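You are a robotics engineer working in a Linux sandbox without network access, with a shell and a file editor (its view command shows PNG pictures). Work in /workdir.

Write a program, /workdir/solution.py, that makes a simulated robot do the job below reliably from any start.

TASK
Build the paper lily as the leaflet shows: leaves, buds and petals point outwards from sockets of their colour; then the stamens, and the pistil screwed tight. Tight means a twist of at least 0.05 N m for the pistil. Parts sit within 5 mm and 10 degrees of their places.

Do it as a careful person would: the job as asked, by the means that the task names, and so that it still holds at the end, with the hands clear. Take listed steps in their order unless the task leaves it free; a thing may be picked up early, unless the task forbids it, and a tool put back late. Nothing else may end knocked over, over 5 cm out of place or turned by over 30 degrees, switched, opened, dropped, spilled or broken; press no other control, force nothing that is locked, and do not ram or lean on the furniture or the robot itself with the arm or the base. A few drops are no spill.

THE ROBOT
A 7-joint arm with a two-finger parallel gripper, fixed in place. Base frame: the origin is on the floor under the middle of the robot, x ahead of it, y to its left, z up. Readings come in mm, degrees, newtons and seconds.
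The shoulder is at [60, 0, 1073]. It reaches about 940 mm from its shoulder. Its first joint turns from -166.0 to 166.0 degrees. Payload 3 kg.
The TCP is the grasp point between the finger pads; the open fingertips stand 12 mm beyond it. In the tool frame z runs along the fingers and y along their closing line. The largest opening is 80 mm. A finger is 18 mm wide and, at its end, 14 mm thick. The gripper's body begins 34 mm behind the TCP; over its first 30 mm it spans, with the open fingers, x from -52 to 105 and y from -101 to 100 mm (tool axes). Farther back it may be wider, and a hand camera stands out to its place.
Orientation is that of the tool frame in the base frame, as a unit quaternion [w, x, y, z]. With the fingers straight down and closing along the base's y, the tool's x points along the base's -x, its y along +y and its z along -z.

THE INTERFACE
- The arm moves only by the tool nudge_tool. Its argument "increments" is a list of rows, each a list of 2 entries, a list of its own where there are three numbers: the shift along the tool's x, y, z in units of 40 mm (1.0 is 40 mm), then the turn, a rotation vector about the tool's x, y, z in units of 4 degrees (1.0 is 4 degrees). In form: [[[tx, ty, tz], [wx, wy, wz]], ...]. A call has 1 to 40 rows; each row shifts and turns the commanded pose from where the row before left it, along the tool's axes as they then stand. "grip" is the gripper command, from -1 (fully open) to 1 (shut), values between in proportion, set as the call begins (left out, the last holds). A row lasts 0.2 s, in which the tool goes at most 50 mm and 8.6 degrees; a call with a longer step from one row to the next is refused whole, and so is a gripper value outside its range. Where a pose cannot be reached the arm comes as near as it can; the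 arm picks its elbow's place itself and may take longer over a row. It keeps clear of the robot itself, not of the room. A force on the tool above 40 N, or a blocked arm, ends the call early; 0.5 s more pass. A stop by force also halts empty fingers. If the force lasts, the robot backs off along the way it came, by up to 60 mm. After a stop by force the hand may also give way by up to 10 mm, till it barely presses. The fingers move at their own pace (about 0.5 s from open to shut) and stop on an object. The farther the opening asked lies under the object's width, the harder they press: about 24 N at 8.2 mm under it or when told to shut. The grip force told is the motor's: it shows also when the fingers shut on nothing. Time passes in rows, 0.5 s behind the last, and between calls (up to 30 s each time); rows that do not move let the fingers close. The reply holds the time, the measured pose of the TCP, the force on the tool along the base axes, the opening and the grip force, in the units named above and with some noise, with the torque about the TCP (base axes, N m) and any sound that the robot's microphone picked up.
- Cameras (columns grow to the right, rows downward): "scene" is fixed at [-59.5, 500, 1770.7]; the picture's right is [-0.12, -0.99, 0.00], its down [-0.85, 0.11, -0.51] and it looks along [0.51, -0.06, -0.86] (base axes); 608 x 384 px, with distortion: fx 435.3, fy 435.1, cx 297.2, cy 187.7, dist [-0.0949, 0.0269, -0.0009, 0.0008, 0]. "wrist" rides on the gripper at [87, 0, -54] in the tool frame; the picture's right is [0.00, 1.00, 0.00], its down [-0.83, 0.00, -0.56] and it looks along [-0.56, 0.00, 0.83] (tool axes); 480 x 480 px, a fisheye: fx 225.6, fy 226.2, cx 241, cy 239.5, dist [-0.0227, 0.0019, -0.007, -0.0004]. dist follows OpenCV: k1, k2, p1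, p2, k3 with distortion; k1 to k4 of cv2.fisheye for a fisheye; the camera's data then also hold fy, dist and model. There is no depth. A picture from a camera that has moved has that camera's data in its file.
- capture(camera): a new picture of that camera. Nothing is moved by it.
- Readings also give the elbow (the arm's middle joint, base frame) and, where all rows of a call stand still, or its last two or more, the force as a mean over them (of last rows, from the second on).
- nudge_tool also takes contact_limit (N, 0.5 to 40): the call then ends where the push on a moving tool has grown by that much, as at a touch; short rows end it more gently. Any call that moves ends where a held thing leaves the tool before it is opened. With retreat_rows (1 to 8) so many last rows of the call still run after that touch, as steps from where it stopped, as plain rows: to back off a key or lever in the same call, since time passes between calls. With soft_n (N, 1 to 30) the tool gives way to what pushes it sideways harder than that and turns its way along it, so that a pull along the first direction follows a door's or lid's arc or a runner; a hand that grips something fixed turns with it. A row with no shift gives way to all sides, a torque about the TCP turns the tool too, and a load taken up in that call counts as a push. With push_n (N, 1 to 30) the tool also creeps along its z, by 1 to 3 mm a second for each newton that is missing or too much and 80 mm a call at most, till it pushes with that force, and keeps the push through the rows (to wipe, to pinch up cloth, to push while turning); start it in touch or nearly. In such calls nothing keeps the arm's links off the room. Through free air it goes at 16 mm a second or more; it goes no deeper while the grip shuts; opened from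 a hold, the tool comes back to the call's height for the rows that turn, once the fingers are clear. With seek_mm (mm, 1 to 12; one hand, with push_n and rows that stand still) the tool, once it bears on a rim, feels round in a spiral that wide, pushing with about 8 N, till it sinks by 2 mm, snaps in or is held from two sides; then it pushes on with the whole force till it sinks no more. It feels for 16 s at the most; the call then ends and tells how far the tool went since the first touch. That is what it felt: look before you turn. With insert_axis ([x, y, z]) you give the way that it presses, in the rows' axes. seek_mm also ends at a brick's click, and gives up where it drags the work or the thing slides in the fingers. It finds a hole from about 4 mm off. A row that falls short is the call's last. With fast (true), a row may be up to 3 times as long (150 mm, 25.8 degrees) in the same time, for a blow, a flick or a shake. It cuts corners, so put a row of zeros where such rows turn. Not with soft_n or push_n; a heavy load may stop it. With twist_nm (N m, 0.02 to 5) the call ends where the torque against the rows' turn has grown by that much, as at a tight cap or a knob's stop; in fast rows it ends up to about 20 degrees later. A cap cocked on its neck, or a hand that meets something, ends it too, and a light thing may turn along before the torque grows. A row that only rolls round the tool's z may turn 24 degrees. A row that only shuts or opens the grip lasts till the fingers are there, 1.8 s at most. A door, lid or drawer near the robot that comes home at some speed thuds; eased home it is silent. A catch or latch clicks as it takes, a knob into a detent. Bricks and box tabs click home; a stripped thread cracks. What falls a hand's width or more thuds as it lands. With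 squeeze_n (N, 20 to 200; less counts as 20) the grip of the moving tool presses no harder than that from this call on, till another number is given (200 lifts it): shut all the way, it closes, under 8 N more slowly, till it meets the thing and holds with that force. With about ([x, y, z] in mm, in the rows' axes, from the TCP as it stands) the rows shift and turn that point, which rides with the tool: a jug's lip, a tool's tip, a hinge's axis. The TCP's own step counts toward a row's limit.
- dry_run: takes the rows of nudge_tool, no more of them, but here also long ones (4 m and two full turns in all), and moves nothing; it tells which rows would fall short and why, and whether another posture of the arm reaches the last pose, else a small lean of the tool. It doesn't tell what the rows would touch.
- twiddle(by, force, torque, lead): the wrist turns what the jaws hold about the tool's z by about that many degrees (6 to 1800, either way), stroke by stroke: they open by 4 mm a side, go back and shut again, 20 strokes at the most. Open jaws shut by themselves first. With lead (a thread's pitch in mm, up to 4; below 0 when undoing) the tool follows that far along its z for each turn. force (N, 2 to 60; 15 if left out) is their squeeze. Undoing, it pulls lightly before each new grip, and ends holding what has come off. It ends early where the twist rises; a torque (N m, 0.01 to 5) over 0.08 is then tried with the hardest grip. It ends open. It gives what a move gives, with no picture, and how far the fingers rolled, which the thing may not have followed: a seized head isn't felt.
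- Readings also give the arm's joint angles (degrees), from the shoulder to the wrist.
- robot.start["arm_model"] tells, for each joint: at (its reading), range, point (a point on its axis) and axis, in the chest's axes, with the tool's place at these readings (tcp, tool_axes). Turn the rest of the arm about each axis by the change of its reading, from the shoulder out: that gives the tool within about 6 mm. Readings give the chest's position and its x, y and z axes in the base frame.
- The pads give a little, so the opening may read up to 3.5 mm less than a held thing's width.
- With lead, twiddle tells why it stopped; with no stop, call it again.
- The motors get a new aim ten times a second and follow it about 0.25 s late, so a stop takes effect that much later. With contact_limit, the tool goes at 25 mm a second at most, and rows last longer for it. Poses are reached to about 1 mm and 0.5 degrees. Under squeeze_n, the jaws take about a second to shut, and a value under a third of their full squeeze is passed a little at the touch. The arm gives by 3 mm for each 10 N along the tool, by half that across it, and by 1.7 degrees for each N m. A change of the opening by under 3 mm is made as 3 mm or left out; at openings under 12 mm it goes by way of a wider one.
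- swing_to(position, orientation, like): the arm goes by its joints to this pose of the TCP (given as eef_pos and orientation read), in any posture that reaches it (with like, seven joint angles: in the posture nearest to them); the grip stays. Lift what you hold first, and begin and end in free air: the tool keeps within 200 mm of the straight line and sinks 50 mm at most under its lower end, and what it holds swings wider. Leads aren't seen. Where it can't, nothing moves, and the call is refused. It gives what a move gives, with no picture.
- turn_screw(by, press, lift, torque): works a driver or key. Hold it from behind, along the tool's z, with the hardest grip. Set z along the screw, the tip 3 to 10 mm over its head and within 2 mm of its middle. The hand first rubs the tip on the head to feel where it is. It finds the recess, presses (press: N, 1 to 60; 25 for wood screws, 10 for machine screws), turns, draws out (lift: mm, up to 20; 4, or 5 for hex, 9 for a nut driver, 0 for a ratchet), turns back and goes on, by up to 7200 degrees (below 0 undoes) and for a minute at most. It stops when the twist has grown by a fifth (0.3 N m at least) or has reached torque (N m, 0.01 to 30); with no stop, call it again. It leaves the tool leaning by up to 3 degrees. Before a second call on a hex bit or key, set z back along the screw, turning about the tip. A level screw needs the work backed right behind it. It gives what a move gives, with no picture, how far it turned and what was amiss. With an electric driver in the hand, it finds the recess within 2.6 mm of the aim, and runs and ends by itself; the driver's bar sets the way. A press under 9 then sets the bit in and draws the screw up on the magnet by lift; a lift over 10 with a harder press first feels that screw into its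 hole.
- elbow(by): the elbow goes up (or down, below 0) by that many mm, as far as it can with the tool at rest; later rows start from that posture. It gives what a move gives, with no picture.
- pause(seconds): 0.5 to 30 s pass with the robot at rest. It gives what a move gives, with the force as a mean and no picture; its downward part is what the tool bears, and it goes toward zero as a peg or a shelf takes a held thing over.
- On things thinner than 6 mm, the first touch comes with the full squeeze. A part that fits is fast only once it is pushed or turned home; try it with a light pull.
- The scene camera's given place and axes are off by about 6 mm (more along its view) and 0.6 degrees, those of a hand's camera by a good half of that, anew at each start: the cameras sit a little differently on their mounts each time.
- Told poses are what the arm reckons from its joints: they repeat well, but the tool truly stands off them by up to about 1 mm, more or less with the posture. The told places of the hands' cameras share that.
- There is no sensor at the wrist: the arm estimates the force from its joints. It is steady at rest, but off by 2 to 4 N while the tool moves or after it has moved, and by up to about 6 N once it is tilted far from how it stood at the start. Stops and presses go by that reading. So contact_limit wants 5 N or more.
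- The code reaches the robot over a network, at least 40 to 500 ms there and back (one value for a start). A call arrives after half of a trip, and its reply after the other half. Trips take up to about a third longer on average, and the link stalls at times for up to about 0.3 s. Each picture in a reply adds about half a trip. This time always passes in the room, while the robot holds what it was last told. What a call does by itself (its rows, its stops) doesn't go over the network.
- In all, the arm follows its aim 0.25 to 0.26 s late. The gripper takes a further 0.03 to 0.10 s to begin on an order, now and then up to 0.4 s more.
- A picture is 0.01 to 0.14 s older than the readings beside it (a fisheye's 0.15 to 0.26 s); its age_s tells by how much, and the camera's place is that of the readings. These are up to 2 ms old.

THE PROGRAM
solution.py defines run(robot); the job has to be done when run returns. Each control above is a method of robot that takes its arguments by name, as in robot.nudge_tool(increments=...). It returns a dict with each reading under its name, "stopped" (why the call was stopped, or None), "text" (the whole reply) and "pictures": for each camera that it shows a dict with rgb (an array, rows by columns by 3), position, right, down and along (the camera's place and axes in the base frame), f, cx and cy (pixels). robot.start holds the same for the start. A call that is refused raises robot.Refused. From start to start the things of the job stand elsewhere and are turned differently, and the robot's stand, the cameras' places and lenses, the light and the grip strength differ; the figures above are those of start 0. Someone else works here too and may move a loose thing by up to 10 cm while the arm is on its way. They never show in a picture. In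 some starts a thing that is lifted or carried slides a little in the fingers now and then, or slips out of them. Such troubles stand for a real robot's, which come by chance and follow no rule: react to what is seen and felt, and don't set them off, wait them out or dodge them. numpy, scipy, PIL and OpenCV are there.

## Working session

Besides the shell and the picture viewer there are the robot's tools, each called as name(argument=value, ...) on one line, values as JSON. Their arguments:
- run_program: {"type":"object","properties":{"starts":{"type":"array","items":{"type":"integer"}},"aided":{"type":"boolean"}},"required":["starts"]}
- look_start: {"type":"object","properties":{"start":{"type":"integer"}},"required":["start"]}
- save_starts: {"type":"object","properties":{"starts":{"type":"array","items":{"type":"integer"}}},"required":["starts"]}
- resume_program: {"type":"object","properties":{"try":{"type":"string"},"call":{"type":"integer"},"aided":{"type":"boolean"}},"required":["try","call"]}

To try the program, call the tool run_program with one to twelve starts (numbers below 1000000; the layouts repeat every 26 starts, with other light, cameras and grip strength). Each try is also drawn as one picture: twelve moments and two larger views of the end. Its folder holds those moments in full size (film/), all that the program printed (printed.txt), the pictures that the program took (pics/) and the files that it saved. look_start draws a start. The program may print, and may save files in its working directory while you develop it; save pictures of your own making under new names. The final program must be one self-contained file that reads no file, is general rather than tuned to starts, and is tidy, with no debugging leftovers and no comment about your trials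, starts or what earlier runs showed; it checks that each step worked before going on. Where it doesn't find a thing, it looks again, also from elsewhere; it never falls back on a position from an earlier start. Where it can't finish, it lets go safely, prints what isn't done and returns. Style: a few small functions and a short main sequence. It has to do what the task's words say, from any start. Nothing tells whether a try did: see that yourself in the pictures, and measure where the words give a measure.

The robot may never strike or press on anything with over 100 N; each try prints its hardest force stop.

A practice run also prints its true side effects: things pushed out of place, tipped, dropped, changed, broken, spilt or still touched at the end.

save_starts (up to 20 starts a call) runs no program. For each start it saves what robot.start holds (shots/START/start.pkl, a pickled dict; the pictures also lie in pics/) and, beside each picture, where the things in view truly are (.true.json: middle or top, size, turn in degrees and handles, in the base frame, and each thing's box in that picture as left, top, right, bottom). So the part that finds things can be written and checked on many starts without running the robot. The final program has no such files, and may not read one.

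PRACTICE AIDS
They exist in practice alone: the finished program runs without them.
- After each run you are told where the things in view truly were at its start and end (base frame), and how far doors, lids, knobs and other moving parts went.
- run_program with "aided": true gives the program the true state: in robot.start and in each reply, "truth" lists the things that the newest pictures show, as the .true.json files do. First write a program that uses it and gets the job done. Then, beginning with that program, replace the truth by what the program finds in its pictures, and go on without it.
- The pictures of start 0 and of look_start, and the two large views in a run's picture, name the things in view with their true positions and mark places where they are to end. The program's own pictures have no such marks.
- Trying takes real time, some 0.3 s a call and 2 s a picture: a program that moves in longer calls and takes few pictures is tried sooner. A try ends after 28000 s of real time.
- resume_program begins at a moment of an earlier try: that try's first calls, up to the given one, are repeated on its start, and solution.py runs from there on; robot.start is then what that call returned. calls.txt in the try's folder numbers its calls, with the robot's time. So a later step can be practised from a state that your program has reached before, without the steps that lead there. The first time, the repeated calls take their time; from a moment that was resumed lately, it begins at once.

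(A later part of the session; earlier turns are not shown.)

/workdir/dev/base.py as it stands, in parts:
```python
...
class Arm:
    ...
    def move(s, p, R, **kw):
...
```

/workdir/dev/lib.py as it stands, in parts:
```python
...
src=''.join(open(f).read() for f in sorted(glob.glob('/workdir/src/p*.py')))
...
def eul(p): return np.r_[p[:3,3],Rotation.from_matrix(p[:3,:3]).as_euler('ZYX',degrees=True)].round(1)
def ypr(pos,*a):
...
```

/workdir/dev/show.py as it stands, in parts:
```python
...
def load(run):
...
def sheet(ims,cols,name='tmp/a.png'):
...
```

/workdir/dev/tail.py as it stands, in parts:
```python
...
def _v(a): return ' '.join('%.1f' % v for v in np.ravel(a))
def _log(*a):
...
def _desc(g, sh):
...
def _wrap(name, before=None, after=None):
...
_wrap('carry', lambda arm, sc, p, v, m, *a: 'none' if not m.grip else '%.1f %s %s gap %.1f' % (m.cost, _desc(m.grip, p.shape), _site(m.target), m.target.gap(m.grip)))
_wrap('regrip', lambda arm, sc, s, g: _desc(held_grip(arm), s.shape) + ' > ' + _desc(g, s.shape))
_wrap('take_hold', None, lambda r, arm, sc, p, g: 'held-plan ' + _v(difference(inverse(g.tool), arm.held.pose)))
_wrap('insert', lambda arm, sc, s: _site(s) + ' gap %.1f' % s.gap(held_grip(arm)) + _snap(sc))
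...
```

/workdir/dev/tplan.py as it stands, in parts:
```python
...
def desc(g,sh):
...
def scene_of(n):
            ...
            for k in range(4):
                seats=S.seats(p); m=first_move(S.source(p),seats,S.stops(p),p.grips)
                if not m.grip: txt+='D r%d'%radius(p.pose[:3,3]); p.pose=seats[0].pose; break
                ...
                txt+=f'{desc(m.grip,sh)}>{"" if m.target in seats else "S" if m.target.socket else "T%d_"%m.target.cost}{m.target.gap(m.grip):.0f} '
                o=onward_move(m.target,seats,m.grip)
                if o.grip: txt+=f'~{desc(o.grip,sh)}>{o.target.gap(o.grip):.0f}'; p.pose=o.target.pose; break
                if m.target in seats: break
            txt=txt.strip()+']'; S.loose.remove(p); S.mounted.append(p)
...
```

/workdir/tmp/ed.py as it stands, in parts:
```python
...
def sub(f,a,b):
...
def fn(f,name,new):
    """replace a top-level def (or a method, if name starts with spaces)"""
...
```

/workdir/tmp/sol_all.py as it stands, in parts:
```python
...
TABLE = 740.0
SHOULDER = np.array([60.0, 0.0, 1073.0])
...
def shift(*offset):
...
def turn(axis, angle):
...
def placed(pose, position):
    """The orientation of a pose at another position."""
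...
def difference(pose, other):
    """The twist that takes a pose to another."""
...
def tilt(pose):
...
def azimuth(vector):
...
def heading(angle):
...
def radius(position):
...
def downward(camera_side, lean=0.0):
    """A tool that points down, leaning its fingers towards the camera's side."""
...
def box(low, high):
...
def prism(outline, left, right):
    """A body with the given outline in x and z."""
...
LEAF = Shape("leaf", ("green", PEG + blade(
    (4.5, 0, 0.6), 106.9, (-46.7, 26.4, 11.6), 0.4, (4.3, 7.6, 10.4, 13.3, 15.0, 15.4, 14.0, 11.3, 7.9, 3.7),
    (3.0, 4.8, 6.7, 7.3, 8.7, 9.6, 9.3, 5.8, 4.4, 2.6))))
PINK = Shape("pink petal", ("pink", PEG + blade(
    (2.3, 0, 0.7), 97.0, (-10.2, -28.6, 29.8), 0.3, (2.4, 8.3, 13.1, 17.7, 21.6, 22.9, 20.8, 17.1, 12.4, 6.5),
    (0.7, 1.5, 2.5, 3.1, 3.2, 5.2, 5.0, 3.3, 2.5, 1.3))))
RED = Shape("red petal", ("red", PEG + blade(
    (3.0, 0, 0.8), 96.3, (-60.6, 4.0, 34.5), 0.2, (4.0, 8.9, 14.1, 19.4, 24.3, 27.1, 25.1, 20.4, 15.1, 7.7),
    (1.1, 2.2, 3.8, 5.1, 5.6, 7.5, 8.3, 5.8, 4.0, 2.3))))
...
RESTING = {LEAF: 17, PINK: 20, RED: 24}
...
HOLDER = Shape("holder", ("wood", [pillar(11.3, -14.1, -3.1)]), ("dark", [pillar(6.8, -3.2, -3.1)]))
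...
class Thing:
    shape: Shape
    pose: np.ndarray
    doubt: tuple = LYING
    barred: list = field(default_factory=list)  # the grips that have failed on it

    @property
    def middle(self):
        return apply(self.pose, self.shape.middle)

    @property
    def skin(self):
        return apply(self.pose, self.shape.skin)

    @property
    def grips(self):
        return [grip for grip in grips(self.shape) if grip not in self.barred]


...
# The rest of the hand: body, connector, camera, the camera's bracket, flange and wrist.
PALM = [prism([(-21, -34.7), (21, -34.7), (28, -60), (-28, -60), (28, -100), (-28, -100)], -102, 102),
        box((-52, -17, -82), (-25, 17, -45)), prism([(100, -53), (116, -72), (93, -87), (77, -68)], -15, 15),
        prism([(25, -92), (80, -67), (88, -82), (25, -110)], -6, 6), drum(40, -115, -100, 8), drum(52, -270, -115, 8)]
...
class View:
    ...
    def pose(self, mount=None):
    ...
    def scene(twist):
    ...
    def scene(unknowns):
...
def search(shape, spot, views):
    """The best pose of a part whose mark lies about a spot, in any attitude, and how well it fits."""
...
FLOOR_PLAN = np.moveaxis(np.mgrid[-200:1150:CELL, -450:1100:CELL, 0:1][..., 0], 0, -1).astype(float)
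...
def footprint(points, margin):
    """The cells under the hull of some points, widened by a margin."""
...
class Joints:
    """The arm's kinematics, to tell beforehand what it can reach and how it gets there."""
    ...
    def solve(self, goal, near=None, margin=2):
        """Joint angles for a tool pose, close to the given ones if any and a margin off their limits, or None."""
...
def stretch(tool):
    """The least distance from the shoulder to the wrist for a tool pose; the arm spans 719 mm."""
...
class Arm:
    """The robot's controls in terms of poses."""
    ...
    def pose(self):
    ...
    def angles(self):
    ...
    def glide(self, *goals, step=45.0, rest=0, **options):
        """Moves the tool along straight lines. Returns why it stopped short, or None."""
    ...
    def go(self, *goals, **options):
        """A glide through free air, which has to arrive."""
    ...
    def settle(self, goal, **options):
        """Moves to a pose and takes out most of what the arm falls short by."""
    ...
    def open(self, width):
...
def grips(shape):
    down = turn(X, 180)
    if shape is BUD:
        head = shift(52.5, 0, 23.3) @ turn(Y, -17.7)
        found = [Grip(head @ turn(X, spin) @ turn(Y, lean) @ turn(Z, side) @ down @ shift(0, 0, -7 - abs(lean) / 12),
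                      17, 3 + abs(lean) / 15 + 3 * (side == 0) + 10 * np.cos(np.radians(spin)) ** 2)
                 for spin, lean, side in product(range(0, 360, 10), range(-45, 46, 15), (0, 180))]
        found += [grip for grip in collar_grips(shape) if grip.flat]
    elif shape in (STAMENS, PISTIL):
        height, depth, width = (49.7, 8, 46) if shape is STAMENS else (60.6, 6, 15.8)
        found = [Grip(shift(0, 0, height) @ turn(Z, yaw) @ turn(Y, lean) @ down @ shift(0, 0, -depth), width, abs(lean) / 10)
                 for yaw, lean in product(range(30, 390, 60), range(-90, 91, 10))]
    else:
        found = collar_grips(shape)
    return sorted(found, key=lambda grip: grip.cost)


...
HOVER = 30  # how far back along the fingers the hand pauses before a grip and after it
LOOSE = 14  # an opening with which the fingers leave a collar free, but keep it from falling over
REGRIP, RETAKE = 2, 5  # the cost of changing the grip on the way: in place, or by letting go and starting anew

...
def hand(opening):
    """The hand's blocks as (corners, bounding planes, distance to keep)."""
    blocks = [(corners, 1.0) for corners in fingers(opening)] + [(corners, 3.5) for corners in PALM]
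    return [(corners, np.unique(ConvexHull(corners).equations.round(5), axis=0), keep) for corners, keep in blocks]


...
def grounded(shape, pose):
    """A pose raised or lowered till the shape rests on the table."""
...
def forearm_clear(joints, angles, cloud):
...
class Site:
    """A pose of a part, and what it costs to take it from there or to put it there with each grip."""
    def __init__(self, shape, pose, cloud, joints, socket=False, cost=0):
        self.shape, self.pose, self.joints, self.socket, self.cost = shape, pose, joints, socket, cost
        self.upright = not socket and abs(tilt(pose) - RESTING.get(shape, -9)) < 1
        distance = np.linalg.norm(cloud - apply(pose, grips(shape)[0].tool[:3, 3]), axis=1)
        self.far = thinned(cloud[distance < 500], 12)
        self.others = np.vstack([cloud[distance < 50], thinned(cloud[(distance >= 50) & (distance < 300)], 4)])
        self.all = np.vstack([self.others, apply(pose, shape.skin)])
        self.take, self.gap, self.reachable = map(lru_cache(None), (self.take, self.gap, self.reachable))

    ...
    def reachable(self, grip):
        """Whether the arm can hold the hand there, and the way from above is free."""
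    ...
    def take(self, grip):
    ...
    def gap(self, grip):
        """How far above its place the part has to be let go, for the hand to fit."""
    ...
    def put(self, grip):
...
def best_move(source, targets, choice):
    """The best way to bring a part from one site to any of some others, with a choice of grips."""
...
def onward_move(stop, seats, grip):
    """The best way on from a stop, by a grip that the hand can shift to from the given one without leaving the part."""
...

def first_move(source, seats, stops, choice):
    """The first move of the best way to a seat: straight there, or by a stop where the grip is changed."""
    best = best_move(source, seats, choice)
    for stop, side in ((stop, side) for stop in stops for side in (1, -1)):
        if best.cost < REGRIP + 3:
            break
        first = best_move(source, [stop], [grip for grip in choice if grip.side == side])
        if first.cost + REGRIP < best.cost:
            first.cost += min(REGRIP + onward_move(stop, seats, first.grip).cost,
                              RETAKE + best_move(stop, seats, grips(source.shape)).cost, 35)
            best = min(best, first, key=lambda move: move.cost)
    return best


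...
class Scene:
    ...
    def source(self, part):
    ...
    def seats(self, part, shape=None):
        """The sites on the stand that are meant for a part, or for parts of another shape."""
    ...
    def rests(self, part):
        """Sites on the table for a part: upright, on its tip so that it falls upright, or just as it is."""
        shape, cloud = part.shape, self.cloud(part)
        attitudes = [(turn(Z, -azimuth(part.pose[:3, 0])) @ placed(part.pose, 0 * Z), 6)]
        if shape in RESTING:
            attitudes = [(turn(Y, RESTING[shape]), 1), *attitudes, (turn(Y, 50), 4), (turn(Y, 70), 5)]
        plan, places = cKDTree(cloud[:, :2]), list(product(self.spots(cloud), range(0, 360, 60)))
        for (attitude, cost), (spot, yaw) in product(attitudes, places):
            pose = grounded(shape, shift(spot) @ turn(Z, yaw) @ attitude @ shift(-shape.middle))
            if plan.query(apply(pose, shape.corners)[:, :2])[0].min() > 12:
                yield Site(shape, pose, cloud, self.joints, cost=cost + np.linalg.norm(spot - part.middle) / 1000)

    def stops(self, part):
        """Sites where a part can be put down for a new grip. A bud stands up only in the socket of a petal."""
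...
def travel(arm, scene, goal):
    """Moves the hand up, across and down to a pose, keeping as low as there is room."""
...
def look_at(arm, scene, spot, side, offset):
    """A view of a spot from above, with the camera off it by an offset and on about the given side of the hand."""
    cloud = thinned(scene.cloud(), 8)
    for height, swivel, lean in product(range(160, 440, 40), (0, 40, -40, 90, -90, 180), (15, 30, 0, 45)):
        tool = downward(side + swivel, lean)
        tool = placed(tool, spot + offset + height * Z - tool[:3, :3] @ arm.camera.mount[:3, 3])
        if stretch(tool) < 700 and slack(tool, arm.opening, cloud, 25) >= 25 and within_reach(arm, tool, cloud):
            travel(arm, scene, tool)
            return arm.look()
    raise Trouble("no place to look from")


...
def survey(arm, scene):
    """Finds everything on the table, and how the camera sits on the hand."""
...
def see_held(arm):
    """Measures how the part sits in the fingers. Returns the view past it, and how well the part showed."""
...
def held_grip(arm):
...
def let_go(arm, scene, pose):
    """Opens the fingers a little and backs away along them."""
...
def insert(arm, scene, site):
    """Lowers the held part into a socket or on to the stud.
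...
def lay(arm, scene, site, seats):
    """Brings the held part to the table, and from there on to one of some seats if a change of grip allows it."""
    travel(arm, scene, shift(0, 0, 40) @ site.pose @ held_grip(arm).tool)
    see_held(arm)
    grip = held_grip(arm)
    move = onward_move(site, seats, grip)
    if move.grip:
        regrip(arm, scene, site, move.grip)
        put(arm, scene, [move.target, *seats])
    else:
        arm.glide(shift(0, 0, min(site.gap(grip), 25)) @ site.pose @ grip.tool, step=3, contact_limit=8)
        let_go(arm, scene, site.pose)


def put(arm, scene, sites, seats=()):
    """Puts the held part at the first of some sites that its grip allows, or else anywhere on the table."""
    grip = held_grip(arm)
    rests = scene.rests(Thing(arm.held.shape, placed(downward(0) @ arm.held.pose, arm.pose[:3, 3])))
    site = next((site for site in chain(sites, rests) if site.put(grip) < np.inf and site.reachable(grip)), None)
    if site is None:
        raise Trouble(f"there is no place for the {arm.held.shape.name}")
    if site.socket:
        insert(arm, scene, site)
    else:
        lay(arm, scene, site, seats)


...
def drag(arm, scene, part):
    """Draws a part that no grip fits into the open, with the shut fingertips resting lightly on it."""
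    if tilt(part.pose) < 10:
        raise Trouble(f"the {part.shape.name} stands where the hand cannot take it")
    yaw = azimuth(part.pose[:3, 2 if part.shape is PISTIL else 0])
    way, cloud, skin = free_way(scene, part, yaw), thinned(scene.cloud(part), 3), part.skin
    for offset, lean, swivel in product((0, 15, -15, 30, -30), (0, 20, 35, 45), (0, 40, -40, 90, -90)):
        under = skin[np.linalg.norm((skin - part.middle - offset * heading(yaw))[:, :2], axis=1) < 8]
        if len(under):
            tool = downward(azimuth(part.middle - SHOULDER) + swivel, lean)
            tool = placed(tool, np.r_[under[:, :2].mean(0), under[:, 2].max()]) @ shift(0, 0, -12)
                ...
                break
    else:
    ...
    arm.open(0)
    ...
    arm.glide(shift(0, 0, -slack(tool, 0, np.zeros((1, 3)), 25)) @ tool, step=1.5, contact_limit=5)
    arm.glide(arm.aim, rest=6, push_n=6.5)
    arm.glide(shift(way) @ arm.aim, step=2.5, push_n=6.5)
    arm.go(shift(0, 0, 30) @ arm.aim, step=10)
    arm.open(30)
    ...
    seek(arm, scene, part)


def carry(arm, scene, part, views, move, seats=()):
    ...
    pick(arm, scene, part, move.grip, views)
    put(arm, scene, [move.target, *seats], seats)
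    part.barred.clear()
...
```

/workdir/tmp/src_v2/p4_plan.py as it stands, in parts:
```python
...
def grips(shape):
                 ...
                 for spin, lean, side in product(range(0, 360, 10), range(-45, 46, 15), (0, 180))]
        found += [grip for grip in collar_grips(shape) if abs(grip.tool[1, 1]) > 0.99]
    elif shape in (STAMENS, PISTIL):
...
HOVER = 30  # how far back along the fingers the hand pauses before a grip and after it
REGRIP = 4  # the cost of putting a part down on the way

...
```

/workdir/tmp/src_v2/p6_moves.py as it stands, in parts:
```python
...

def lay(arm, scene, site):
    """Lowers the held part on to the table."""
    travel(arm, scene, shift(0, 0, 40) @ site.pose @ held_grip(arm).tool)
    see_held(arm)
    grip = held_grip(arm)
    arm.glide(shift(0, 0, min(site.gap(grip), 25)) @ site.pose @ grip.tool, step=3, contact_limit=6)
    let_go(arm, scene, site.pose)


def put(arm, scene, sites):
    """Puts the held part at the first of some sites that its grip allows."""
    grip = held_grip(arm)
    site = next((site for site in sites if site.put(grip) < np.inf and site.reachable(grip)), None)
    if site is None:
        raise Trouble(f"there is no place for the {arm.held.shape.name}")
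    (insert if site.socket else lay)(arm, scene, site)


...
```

run_program(starts=[32,34])

```text
start 32: the program ran to its end; ended at 574 s after 390 calls; force stops 0; side effects: none; picture: runs/031_start32/film.png
truly, at the start (base frame, mm): flower stand middle [497.0, 340.0, 809.0], turned -147.0 degrees; paper leaf middle [179.0, 350.0, 749.0], turned 108.0 degrees; paper leaf middle [405.0, 251.0, 745.0], turned -48.0 degrees; paper leaf middle [147.0, 585.0, 745.0], turned 61.0 degrees; paper bud middle [548.0, 198.0, 747.0], turned 21.0 degrees; paper bud middle [738.0, -77.0, 750.0], turned -53.0 degrees; pink petal middle [330.0, 741.0, 745.0], turned 131.0 degrees; pink petal middle [386.0, 640.0, 745.0], turned -121.0 degrees; pink petal middle [411.0, 554.0, 745.0], turned 49.0 degrees; red petal middle [681.0, 323.0, 746.0], turned -137.0 degrees; red petal middle [848.0, 124.0, 746.0], turned 12.0 degrees; red petal middle [765.0, 30.0, 773.0], turned 44.0 degrees; stamen ring middle [510.0, 34.0, 775.0], turned 7.0 degrees; pistil middle [591.0, -13.0, 783.0], turned -136.0 degrees; peg board middle [247.0, 460.0, 750.0], turned -45.0 degrees
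truly, at the end (base frame, mm): flower stand middle [497.0, 340.0, 809.0], turned -147.0 degrees; paper leaf middle [179.0, 350.0, 749.0], turned 108.0 degrees; paper leaf middle [405.0, 251.0, 745.0], turned -48.0 degrees; paper leaf middle [147.0, 585.0, 745.0], turned 61.0 degrees; paper bud middle [548.0, 198.0, 747.0], turned 21.0 degrees; paper bud middle [738.0, -77.0, 750.0], turned -53.0 degrees; pink petal middle [330.0, 741.0, 745.0], turned 131.0 degrees; pink petal middle [386.0, 640.0, 745.0], turned -121.0 degrees; pink petal middle [411.0, 554.0, 745.0], turned 49.0 degrees; red petal middle [-10.0, 600.0, 746.0], turned -13.0 degrees; red petal middle [848.0, 124.0, 746.0], turned 12.0 degrees; red petal middle [765.0, 30.0, 773.0], turned 44.0 degrees; stamen ring middle [510.0, 34.0, 775.0], turned 7.0 degrees; pistil middle [591.0, -13.0, 783.0], turned -136.0 degrees; peg board middle [247.0, 460.0, 750.0], turned -45.0 degrees
red r27l-13o press 2  dz -1.3   -0(op10 q5 f19)    1(op14 q5 f20)    1(op14 q5 f21)   -1(op24 q7 f22)
red r-26l-6o press -1  dz 0.5   -3(op10 q4 f33)   -2(op14 q5 f34)    1(op14 q5 f35)   -1(op24 q7 f36)
red r-21l-7o press 0  dz -0.3   -0(op10 q4 f47)   -1(op12 q4 f48)   20(op12 q2 f49)  -24(op24 q2 f50)
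red r26l-17o press -1  dz 0.6    0(op10 q6 f56)    1(op13 q6 f57)    0(op13 q5 f58)   -1(op24 q7 f59)
T the red petal sits badly in the fingers
red r26l-17o press 0  dz -0.0   -1(op10 q6 f75)  -24(op14 q1 f76)  -18(op14 q1 f77)  -48(op24 q5 f78)
red r26l-16o press 0  dz 0.3   -0(op10 q6 f84)    1(op14 q6 f85)    0(op14 q5 f86)   -1(op24 q7 f87)
mounted 0 calls 390 cpu 42 troubles 1 ['c303 the red petal sits badly in the fingers']

start 34: the program ran to its end; ended at 588 s after 428 calls; force stops 0; side effects: none; picture: runs/031_start34/film.png
truly, at the start (base frame, mm): flower stand middle [438.0, 368.0, 809.0], turned -45.0 degrees; paper leaf middle [164.0, 403.0, 754.0], turned 98.0 degrees; paper leaf middle [365.0, 271.0, 745.0], turned -67.0 degrees; paper leaf middle [255.0, 555.0, 749.0], turned 144.0 degrees; paper bud middle [792.0, 31.0, 747.0], turned -91.0 degrees; paper bud middle [574.0, -71.0, 749.0], turned 49.0 degrees; pink petal middle [34.0, 663.0, 749.0], turned -15.0 degrees; pink petal middle [330.0, 648.0, 745.0], turned -13.0 degrees; pink petal middle [393.0, 512.0, 745.0], turned -163.0 degrees; red petal middle [752.0, 253.0, 746.0], turned 28.0 degrees; red petal middle [439.0, 80.0, 746.0], turned 93.0 degrees; red petal middle [585.0, 331.0, 746.0], turned -139.0 degrees; stamen ring middle [804.0, 173.0, 766.0], turned -127.0 degrees; pistil middle [559.0, 85.0, 783.0], turned -135.0 degrees; peg board middle [601.0, 106.0, 750.0], turned -45.0 degrees
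truly, at the end (base frame, mm): flower stand middle [438.0, 368.0, 809.0], turned -45.0 degrees; paper leaf middle [164.0, 403.0, 754.0], turned 98.0 degrees; paper leaf middle [365.0, 271.0, 745.0], turned -67.0 degrees; paper leaf middle [255.0, 555.0, 749.0], turned 144.0 degrees; paper bud middle [574.0, -71.0, 749.0], turned 49.0 degrees; pink petal middle [34.0, 663.0, 749.0], turned -15.0 degrees; pink petal middle [330.0, 648.0, 745.0], turned -13.0 degrees; pink petal middle [393.0, 512.0, 745.0], turned -163.0 degrees; red petal middle [702.0, 287.0, 746.0], turned -116.0 degrees; red petal middle [439.0, 80.0, 746.0], turned 93.0 degrees; red petal middle [585.0, 331.0, 746.0], turned -139.0 degrees; stamen ring middle [804.0, 173.0, 766.0], turned -127.0 degrees; pistil middle [559.0, 85.0, 783.0], turned -135.0 degrees; peg board middle [601.0, 106.0, 750.0], turned -45.0 degrees; leaflet middle [622.0, 617.0, 873.0], turned -38.0 degrees
red r23l-11o press 2  dz -1.5   -1(op10 q6 f25)   -4(op14 q5 f26)  -21(op14 q1 f27)  -25(op24 q2 f28)
red r32l-2o press 0  dz 0.2   -5(op10 q5 f34)  -23(op14 q3 f35)    1(op14 q1 f36)  -42(op24 q4 f37)
red r30l-16o press -1  dz 1.2   -4(op10 q6 f43)  -30(op14 q2 f44)    5(op14 q1 f45)   11(op24 q2 f46)
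red r26l-18o press 2  dz -1.4   -0(op10 q6 f53)    0(op13 q6 f54)    1(op13 q1 f55)  -42(op24 q4 f56)
red r28l-12o press 0  dz -0.4   -3(op10 q5 f62)  -10(op13 q5 f63)  -23(op13 q2 f64)  -28(op24 q2 f65)
red r28l-18o press -1  dz 0.6   -1(op10 q6 f71)   -8(op13 q6 f72)   -5(op13 q1 f73)  -38(op24 q3 f74)
red r30l-17o press 0  dz 0.5   -3(op10 q6 f80)  -45(op18 q1 f81)  -21(op18 q1 f82)  -39(op24 q4 f83)
red r27l-13o press 2  dz -1.0   -1(op10 q6 f89)  -16(op18 q2 f90)  -25(op18 q1 f91)  -36(op24 q3 f92)
red r27l-19o press 0  dz 0.3    0(op10 q6 f98)    1(op14 q7 f99)   -0(op14 q5 f100)   -1(op24 q7 f101)
mounted 0 calls 428 cpu 47 troubles 0 []
```

```bash
cd /workdir && cat > tmp/cr.py <<'E'
from show import *
d,view=load(sys.argv[1]); ims=[]
for a in sys.argv[2:]:
    v=d['views'][d['fits'][int(a)][3][0]]
    im=cv2.resize(v['rgb'][230:380,165:315,::-1],(300,300),interpolation=cv2.INTER_CUBIC); cv2.putText(im,'f'+a,(3,14),0,.5,(0,0,255),1); ims.append(im)
sheet(ims,4)
E
./py tmp/cr.py 031_start34 25 26 27 28 43 44 45 46 53 54 55 56
```

```text
(no output)
```

View /workdir/tmp/a.png

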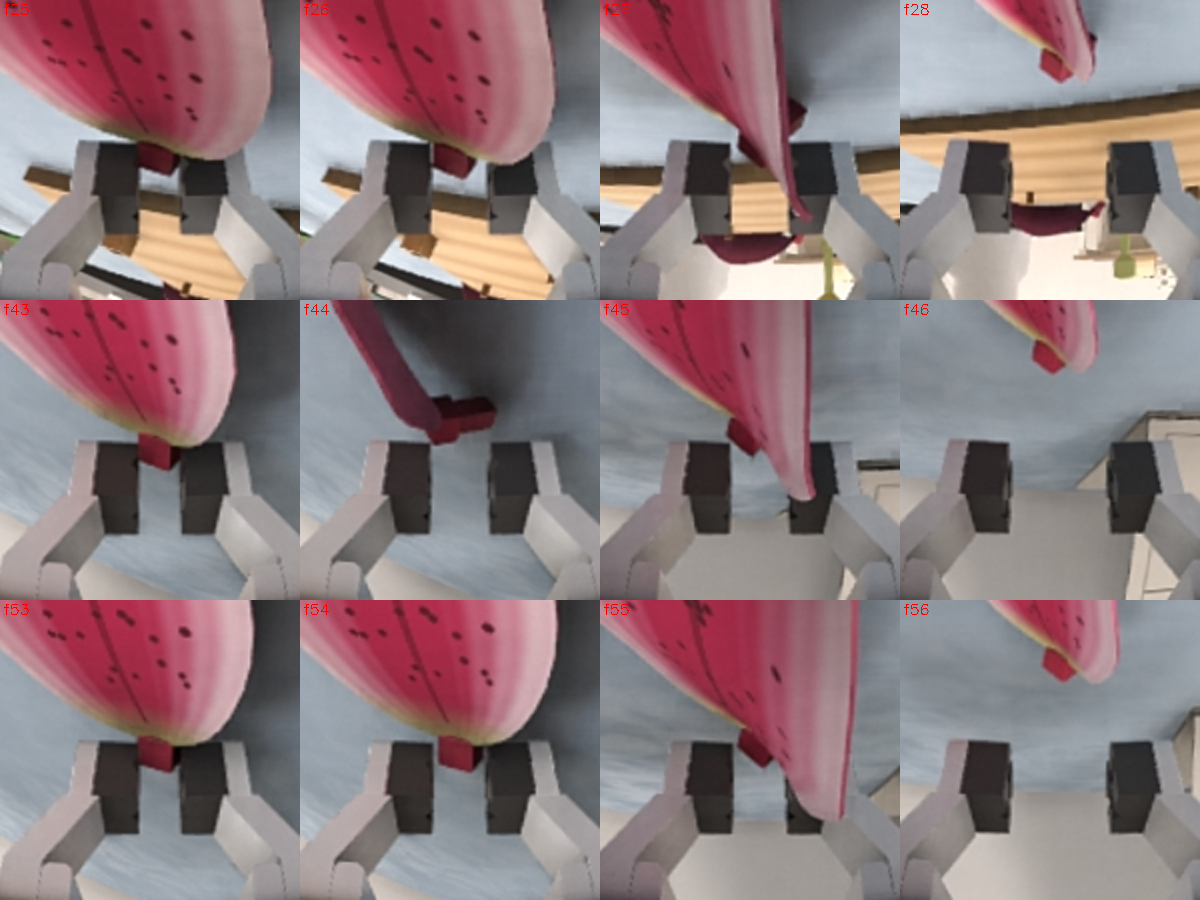

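```bash
cd /workdir && cat > tmp/only.py <<'E'
def _run(robot):
    arm = Arm(robot); scene = Scene(arm.joints); survey(arm, scene)
    cloud = scene.cloud(); plan = cKDTree(cloud[:, :2])
    cand = FLOOR_PLAN[footprint(FLOOR_PLAN[scene.top], -130) & (abs(radius(FLOOR_PLAN) - 620) < 90)][::7]
    spot = cand[plan.query(cand[:, :2])[0].argmax()]; print('spot', spot, plan.query(spot[:2])[0]); side = azimuth(spot - SHOULDER)
    arm.open(12); base = None
    for roll, lean in [(0, 0), (20, 0), (30, 0), (36, 0), (45, 0), (60, 0), (-30, 0), (-36, 0), (-45, 0), (36, 18), (36, -18), (-36, 18), (-36, -18), (0, 45), (0, 55), (0, 65), (0, -35)]:
        tool = downward(side, lean) @ turn(X, roll) if not roll else turn(heading(side), roll) @ downward(side, lean)
        low = [(c @ tool[2, :3]).min() for c, _, _ in hand(12)]
        tool = placed(tool, spot + (TABLE - min(low)) * Z)
        try:
            travel(arm, scene, shift(0, 0, 20) @ tool); arm.settle(shift(0, 0, 8) @ tool)
            r = arm.glide(shift(0, 0, -16) @ tool, step=1, contact_limit=7, rest=2)
            p = arm.pose; low = [(c @ p[2, :3]).min() + p[2, 3] - TABLE for c, _, _ in hand(12)]
            print(roll, lean, 'tcp %.1f' % (p[2, 3] - TABLE), 'fingers %.1f palm %.1f (%d)' % (min(low[:6]), min(low[6:]), np.argmin(low[6:])), 'stop' if r else '-', 'T', _v(arm.reading['ft_torque']))
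            arm.go(shift(0, 0, 25) @ arm.aim)
        except Trouble as t: print(roll, lean, t)
E
./mk tmp/only.py; cat > tmp/t.py <<'E'
from tplan import *
for n in range(13):
    S=scene_of(n); H=[t for t in S.furniture if t.shape is HOLDER]
    print(n,len(H),[int(radius(h.pose[:3,3])) for h in H],'side',[p.shape.name[0] for p in S.loose if p.shape in RESTING and tilt(p.pose)>35])
E
./py tmp/t.py
```

```text
1735 solution.py
0 7 [574, 507, 669, 646, 616, 648, 725] side ['r']
1 9 [595, 540, 699, 492, 654, 614, 428, 527, 457] side ['r']
2 10 [463, 425, 588, 397, 558, 536, 583, 621, 626, 664] side ['r', 'r']
3 11 [654, 667, 701, 719, 774, 507, 505, 476, 637, 615, 600] side ['r', 'r', 'r']
4 8 [480, 451, 613, 434, 591, 654, 697, 735] side ['r', 'r']
5 10 [462, 424, 587, 395, 557, 536, 619, 624, 662, 711] side ['r', 'r', 'r', 'p']
6 12 [463, 424, 588, 396, 557, 536, 443, 547, 580, 591, 624, 672] side ['r', 'r']
7 10 [547, 515, 492, 678, 651, 633, 651, 706, 690, 788] side ['r', 'r']
8 9 [548, 606, 648, 546, 498, 661, 457, 621, 589] side ['r', 'r', 'r', 'l', 'l']
9 7 [650, 704, 688, 742, 546, 513, 632] side ['r', 'r']
10 8 [566, 681, 481, 644, 614, 589, 645, 688] side ['r', 'r']
11 10 [638, 619, 675, 717, 533, 491, 655, 459, 621, 596] side ['r', 'r', 'r']
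12 12 [508, 569, 546, 604, 646, 524, 475, 643, 637, 433, 596, 563] side ['r', 'r', 'r']
```

run_program(starts=[37])

```text
start 37: the program ran to its end; ended at 281 s after 157 calls; force stops 0; side effects: none; picture: runs/032_start37/film.png
truly, at the start (base frame, mm): flower stand middle [573.0, 395.0, 809.0], turned -130.0 degrees; paper leaf middle [120.0, 576.0, 749.0], turned 6.0 degrees; paper leaf middle [433.0, 594.0, 745.0], turned 121.0 degrees; paper leaf middle [300.0, 309.0, 745.0], turned -78.0 degrees; paper bud middle [932.0, 46.0, 747.0], turned -168.0 degrees; paper bud middle [766.0, -118.0, 747.0], turned 168.0 degrees; pink petal middle [416.0, 428.0, 745.0], turned -111.0 degrees; pink petal middle [187.0, 731.0, 745.0], turned 171.0 degrees; pink petal middle [347.0, 711.0, 745.0], turned -65.0 degrees; red petal middle [462.0, 262.0, 746.0], turned 20.0 degrees; red petal middle [811.0, 282.0, 746.0], turned 75.0 degrees; red petal middle [581.0, 7.0, 746.0], turned 112.0 degrees; stamen ring middle [673.0, 139.0, 775.0], turned 102.0 degrees; pistil middle [629.0, 85.0, 783.0], turned -135.0 degrees; peg board middle [672.0, 106.0, 750.0], turned -45.0 degrees
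truly, at the end (base frame, mm): flower stand middle [573.0, 395.0, 809.0], turned -130.0 degrees; paper leaf middle [120.0, 576.0, 749.0], turned 6.0 degrees; paper leaf middle [433.0, 594.0, 745.0], turned 121.0 degrees; paper leaf middle [300.0, 309.0, 745.0], turned -78.0 degrees; paper bud middle [932.0, 46.0, 747.0], turned -168.0 degrees; paper bud middle [766.0, -118.0, 747.0], turned 168.0 degrees; pink petal middle [416.0, 428.0, 745.0], turned -111.0 degrees; pink petal middle [187.0, 729.0, 745.0], turned 158.0 degrees; pink petal middle [347.0, 711.0, 745.0], turned -65.0 degrees; red petal middle [462.0, 262.0, 746.0], turned 20.0 degrees; red petal middle [811.0, 282.0, 746.0], turned 75.0 degrees; red petal middle [581.0, 7.0, 746.0], turned 112.0 degrees; stamen ring middle [673.0, 139.0, 775.0], turned 102.0 degrees; pistil middle [629.0, 85.0, 783.0], turned -135.0 degrees; peg board middle [247.0, 530.0, 750.0], turned -45.0 degrees
spot [ 52. 682.   0.] 102.959113910711
0 0 tcp 12.4 fingers 0.2 palm 47.0 (0) stop T 0.1 0.1 0.0
20 0 tcp 18.7 fingers 0.5 palm 16.9 (0) stop T 0.0 0.1 0.2
30 0 tcp 21.0 fingers 0.4 palm 0.2 (0) stop T -0.1 0.1 0.2
36 0 tcp 25.5 fingers 3.9 palm -5.4 (0) stop T -0.2 -0.0 0.3
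45 0 tcp 39.9 fingers 17.2 palm -5.9 (0) stop T -0.2 0.0 0.3
60 0 tcp 64.9 fingers 41.4 palm -5.3 (0) stop T -0.3 0.1 0.4
-30 0 tcp 20.8 fingers 0.2 palm -0.3 (0) stop T 0.2 -0.0 0.0
-36 0 tcp 26.3 fingers 4.7 palm -4.8 (0) stop T 0.1 0.1 0.1
-45 0 tcp 41.7 fingers 18.9 palm -5.8 (0) stop T 0.1 0.0 0.1
36 18 tcp 29.3 fingers 6.1 palm -6.9 (0) stop T -0.2 0.3 0.2
36 -18 tcp 29.6 fingers 6.3 palm -7.9 (0) stop T -0.1 -0.2 0.3
-36 18 tcp 30.0 fingers 6.7 palm -7.5 (0) stop T 0.2 0.1 0.1
-36 -18 tcp 30.7 fingers 7.4 palm -7.0 (0) stop T 0.2 0.1 0.1
0 45 tcp 15.1 fingers 0.1 palm 10.3 (1) stop T 0.2 -0.0 0.1
0 55 tcp 16.7 fingers 2.3 palm -0.0 (1) stop T -0.1 -0.1 0.3
0 65 the arm fell short
0 -35 the arm fell short
mounted 0 calls 157 cpu 17 troubles 2 ['c152 the arm fell short', 'c157 the arm fell short']
```

```bash
cd /workdir && sed -n '218,222p;596,599p' runs/030_start29/calls.txt | cut -c1-260; cat > tmp/t.py <<'E'
from show import *
import re
for run in sys.argv[1:]:
    d,view=load(run); L=open(f'runs/{run}/log.txt').read().split('\n')
    for i,l in enumerate(L):
        if 'fell short' in l:
            c=int(l.split()[0][1:]); prev=[k for k in L[:i] if re.search('drag|regrip|insert|lay |carry|advance|free_hand',k)][-1]
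            v=[v for v in d['views'] if v['call']<=c][-1]
            print(run[9:],c,' '.join(prev.split())[:50],'| last view c',v['call'],'stretch %d'%stretch(v['tool']),v['angles'].round().astype(int))
E
./py tmp/t.py 030_start29 030_start35 030_start32 030_start26 030_start30 030_start37 032_start37; ./py - <<'E'
from lib import *
J=Joints(pickle.load(open('shots/0/start.pkl','rb'))); print(J.low,J.high)
E
```

```text
218 468.9 s nudge_tool
219 470.4 s nudge_tool
220 471.6 s nudge_tool
221 473.3 s nudge_tool
222 474.8 s nudge_tool
596 1112.1 s nudge_tool
597 1114.8 s nudge_tool
598 1118.0 s nudge_tool
599 1119.5 s nudge_tool
29 221 c212 drag | last view c 212 stretch 616 [  42   48    9   88  -15   31 -166]
29 381 c374 drag | last view c 374 stretch 617 [  52   47   -3   88    2   30 -177]
29 409 c402 drag | last view c 402 stretch 616 [  48   47    2   89   -4   30 -174]
29 437 c430 drag | last view c 430 stretch 617 [  45   47    6   88  -10   30 -169]
29 598 c594 regrip r28l-9i > r0l18i | last view c 594 stretch 642 [  63   58   10   76  -51   27 -185]
35 338 c323 insert socket(496.3 504.3 775.8 154.5 -0.0 -0 | last view c 335 stretch 471 [ 38  44  14 125  -4 -33 -91]
35 608 c604 regrip r24l-12i > r0l18i | last view c 604 stretch 491 [  57   44   32  112  -86   21 -168]
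35 697 c690 drag | last view c 690 stretch 676 [  34   78   62   62  -72   59 -150]
35 788 c781 drag | last view c 781 stretch 624 [  32   60   43   82  -54   43 -148]
35 817 c810 drag | last view c 810 stretch 625 [  34   58   40   82  -51   41 -149]
32 818 c814 carry 8.3 r30l-18i table1(713.2 150.0 753.9 6 | last view c 814 stretch 592 [ -27   59   50   91  -64   44 -141]
26 677 c670 drag | last view c 670 stretch 659 [  55   61   32   72  -41   43 -156]
[-164.  -99. -164.   28. -164.  -33. -209.] [164.  99. 164. 174. 164. 179. 119.]Traceback (most recent call last):
  File "/workdir/tmp/t.py", line 7, in <module>
    c=int(l.split()[0][1:]); prev=[k for k in L[:i] if re.search('drag|regrip|insert|lay |carry|advance|free_hand',k)][-1]
                                  ~~~~~~~~~~~~~~~~~~~~~~~~~~~~~~~~~~~~~~~~~~~~~~~~~~~~~~~~~~~~~~~~~~~~~~~~~~~~~~~~~~~~^^^^
IndexError: list index out of range
```

```bash
cd /workdir && cat > tmp/e.py <<'E'
from ed import *
import re
sub('p1','''PALM = [prism([(-21, -34.7), (21, -34.7), (28, -60), (-28, -60), (28, -100), (-28, -100)], -102, 102),
''','''PALM = [np.vstack([box((-x, -y, z), (x, y, -60)) for x, y, z in (
            (21, 60, -34.7), (13, 92, -34.7), (15, 98, -39.5), (20, 102, -48), (28, 102, -100))]),
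''')
sub('p4','(corners, 3.5)','(corners, 2.5)')
sub('p4','''    @property
    def side(self):
        """1 if the camera is towards the part's tip, else -1."""
        return 1 if self.tool[0, 0] > 0 else -1

    @property
    def flat(self):
        return abs(self.tool[1, 1]) > 0.99

''','')
sub('p4','if grip.flat]','if abs(grip.tool[1, 1]) > 0.99]')
sub('p4','''LOOSE = 14  # an opening with which the fingers leave a collar free, but keep it from falling over
REGRIP, RETAKE = 2, 5  # the cost of changing the grip on the way: in place, or by letting go and starting anew''','''REGRIP = 4  # the cost of putting a part down on the way''')
sub('p4','''        self.upright = not socket and abs(tilt(pose) - RESTING.get(shape, -9)) < 1
''','')
fn('p4','    propped','@@'); sub('p4','\n\n@@','')
fn('p4','onward_move','@@'); sub('p4','@@\n\n\n','')
fn('p4','first_move','''
def first_move(source, seats, stops, choice):
    """The first move of the best way to a seat: straight there, or by a stop where the grip is changed."""
    best = best_move(source, seats, choice)
    for stop in stops:
        if best.cost < REGRIP + 2:
            break
        first = best_move(source, [stop], choice)
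        if first.cost + REGRIP < best.cost:
            first.cost += REGRIP + min(best_move(stop, seats, grips(source.shape)).cost, 30)
            best = min(best, first, key=lambda move: move.cost)
    return best
''')
sub('p5','*attitudes, (turn(Y, 50), 4), (turn(Y, 70), 5)]','*attitudes, (turn(Y, 60), 7), (turn(Y, 82), 8)]')
sub('p5','attitudes = [(turn(Z, -azimuth(part.pose[:3, 0])) @ placed(part.pose, 0 * Z), 6)]','attitudes = [(turn(Z, -azimuth(part.pose[:3, 0])) @ placed(part.pose, 0 * Z), 4)]')
fn('p6','regrip','@@'); sub('p6','@@\n\n\n','')
fn('p6','lay','''
def lay(arm, scene, site):
    """Sets the held part on the table. From a rolled grip it tends to fall back, so it is rolled a little further."""
    travel(arm, scene, shift(0, 0, 40) @ site.pose @ held_grip(arm).tool)
    see_held(arm)
    grip = held_grip(arm)
    tool = shift(0, 0, min(site.gap(grip), 25)) @ site.pose @ turn(X, BIAS[0] * np.clip(3 * grip.tool[2, 1], -1, 1)) @ grip.tool
    arm.settle(shift(0, 0, 4) @ tool)
    arm.glide(shift(0, 0, -BIAS[1]) @ tool, step=1.5, contact_limit=8, rest=1)
    let_go(arm, scene, site.pose)


BIAS = [2, 1]
''')
sub('p6','def put(arm, scene, sites, seats=()):','def put(arm, scene, sites):')
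sub('p6','''    if site.socket:
        insert(arm, scene, site)
    else:
        lay(arm, scene, site, seats)
''','''    (insert if site.socket else lay)(arm, scene, site)
''')
sub('p6','[move.target, *seats], seats)','[move.target, *seats])')
sub('p6','''    for height, swivel, lean in product(range(160, 440, 40), (0, 40, -40, 90, -90, 180), (15, 30, 0, 45)):
        tool = downward(side + swivel, lean)
''','''    offset = offset - np.clip(radius(spot + offset) - 860, 0, 150) * heading(azimuth(spot - SHOULDER))
    for height, swivel, lean in product(range(160, 440, 40), (0, 40, -40, 90, -90, 180), (15, 30, 0, 45)):
        tool = downward(side + swivel, lean)
''')
sub('p6','''    arm.glide(arm.aim, rest=6, push_n=6.5)
    arm.glide(shift(way) @ arm.aim, step=2.5, push_n=6.5)
''','''    press = {"push_n": 6.5, "insert_axis": (-tool[2, :3]).tolist()}
    arm.glide(arm.aim, rest=8, **press)
    arm.glide(shift(way) @ arm.aim, step=2.5, **press)
''')
sub('dev/tail',"_wrap('regrip', lambda arm, sc, s, g: _desc(held_grip(arm), s.shape) + ' > ' + _desc(g, s.shape))\n","""_glide = Arm.glide
def _g(self, *goals, **k):
    r = _glide(self, *goals, **k)
    if r == 'the arm fell short' or 'push_n' in k: _log('PUSH' if 'push_n' in k else 'SHORT', _v(difference(goals[-1], self.pose)), 'z %.1f' % (self.pose[2, 3] - TABLE), 'F', _v(self.reading['contact_force']), 'st %d' % stretch(goals[-1]), *([self.angles.round().astype(int), self.reading['text'][:160].replace('\\n', '|')] if r else []))
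    return r
Arm.glide = _g
""")
sub('dev/tplan',"                o=onward_move(m.target,seats,m.grip)\n                if o.grip: txt+=f'~{desc(o.grip,sh)}>{o.target.gap(o.grip):.0f}'; p.pose=o.target.pose; break\n","")
E
cd tmp && python3 e.py && cd .. && sed -i 's/|SOUND/|SOUND|SHORT|PUSH/' sm && cat > tmp/t.py <<'E'
from tplan import *
S=scene_of(11)
for sh,pi,ro,z in ((PINK,-19.5,178,746.5),(LEAF,-16,177,746),(RED,-24,180,746)):
  for yaw in (0,90,200):
    p=[p for p in S.loose if p.shape is sh][0]; old=p.pose; p.pose=grounded(sh,ypr((55,658,z),yaw,pi,ro)); t0=time.time()
    m=first_move(S.source(p),S.seats(p),S.stops(p),p.grips)
    print(sh.name,yaw,p.pose[2,3].round(1),m.grip and (round(m.cost,1),desc(m.grip,sh),eul(m.target.pose),m.target.gap(m.grip)),round(time.time()-t0)); p.pose=old
E
./py tmp/t.py
```

```text
pink petal 0 747.7 (np.float64(57.4), 'r180l18o', array([ 47.6, 666.6, 747.7,   0. , -19.5, 178. ]), 0) 3
pink petal 90 747.7 (np.float64(57.4), 'r180l18o', array([  3.6, 734.6, 747.7,   0. , -19.5, 178. ]), 0) 2
pink petal 200 747.7 (np.float64(57.4), 'r180l18o', array([-32.4, 654.6, 747.7,   0. , -19.5, 178. ]), 0) 2
leaf 0 748.1 (np.float64(57.3), 'r180l18o', array([ 43.6, 666.5, 748.1,   0. , -16. , 177. ]), 0) 4
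leaf 90 748.1 (np.float64(57.3), 'r180l18o', array([ -0.4, 734.5, 748.1,   0. , -16. , 177. ]), 0) 4
leaf 200 748.1 (np.float64(57.3), 'r180l18o', array([-36.4, 654.5, 748.1,   0. , -16. , 177. ]), 0) 4
red petal 0 752.4 (np.float64(33.0), 'r-180l0i', array([ 64.6, 665.7, 826.7,   0. ,  82. ,   0. ]), 0) 4
red petal 90 752.4 (np.float64(33.0), 'r-180l0i', array([ 64.6, 665.7, 826.7,   0. ,  82. ,   0. ]), 0) 4
red petal 200 752.4 (np.float64(33.0), 'r-180l0i', array([-15.4, 653.7, 826.7,   0. ,  82. ,   0. ]), 0) 4
```

```bash
cd /workdir && cat > tmp/t.py <<'E'
from tplan import *
S=scene_of(11)
for sh,pi,ro in ((PINK,-19.5,178),(LEAF,-16,177)):
    p=[p for p in S.loose if p.shape is sh][0]; p.pose=ypr((55,658,746.5),90,pi,ro); src=S.source(p); cloud=S.cloud(p)
    for g in grips(sh):
        if g.tool[2,2]>.5 and abs(g.tool[1,1])>.99 and src.take(g)<np.inf:
            out=[]
            for pitch in (70,82,90):
                s=Site(sh,grounded(sh,ypr((55,658,0),90,pitch,0)),cloud,J); t=s.pose@g.tool; a=J.solve(shift(0,0,min(s.gap(g),20))@t,margin=8)
                out.append('| %d tz %.2f gap %.0f %s'%(pitch,t[2,2],s.gap(g),'noIK' if a is None else '%d j2=%d %s'%(forearm_clear(J,a,s.far),a[2],s.reachable(g))))
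            print(sh.name[:4],desc(g,sh),src.reachable(g),*out)
E
./py tmp/t.py
```

```text
pink r180l18o True | 70 tz 0.62 gap inf 0 j2=-18 False | 82 tz 0.44 gap inf 1 j2=-25 False | 90 tz 0.31 gap inf 1 j2=-33 False
pink r-180l18i True | 70 tz 0.62 gap inf 0 j2=18 False | 82 tz 0.44 gap inf 1 j2=26 False | 90 tz 0.31 gap inf 1 j2=34 False
pink r180l24o True | 70 tz 0.69 gap inf 0 j2=-18 False | 82 tz 0.53 gap inf 0 j2=-21 False | 90 tz 0.41 gap inf 1 j2=-27 False
pink r-180l24i True | 70 tz 0.69 gap inf 0 j2=15 False | 82 tz 0.53 gap inf 0 j2=22 False | 90 tz 0.41 gap inf 1 j2=28 False
pink r180l30o True | 70 tz 0.77 gap inf 0 j2=-19 False | 82 tz 0.62 gap inf 0 j2=-18 False | 90 tz 0.50 gap inf 1 j2=-22 False
pink r-180l30i True | 70 tz 0.77 gap inf 0 j2=13 False | 82 tz 0.62 gap inf 0 j2=18 False | 90 tz 0.50 gap inf 0 j2=23 False
pink r180l36o True | 70 tz 0.83 gap inf 0 j2=-20 False | 82 tz 0.69 gap inf 0 j2=-18 False | 90 tz 0.59 gap inf 0 j2=-19 False
pink r-180l36i True | 70 tz 0.83 gap inf 0 j2=12 False | 82 tz 0.69 gap inf 0 j2=16 False | 90 tz 0.59 gap inf 0 j2=19 False
pink r-180l42i True | 70 tz 0.88 gap inf 0 j2=12 False | 82 tz 0.77 gap inf 0 j2=14 False | 90 tz 0.67 gap inf 0 j2=17 False
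pink r-180l48i True | 70 tz 0.93 gap inf 0 j2=13 False | 82 tz 0.83 gap inf 0 j2=12 False | 90 tz 0.74 gap inf 0 j2=14 False
pink r180l42o True | 70 tz 0.88 gap inf 0 j2=11 False | 82 tz 0.77 gap inf 0 j2=-19 False | 90 tz 0.67 gap inf 0 j2=-18 False
```

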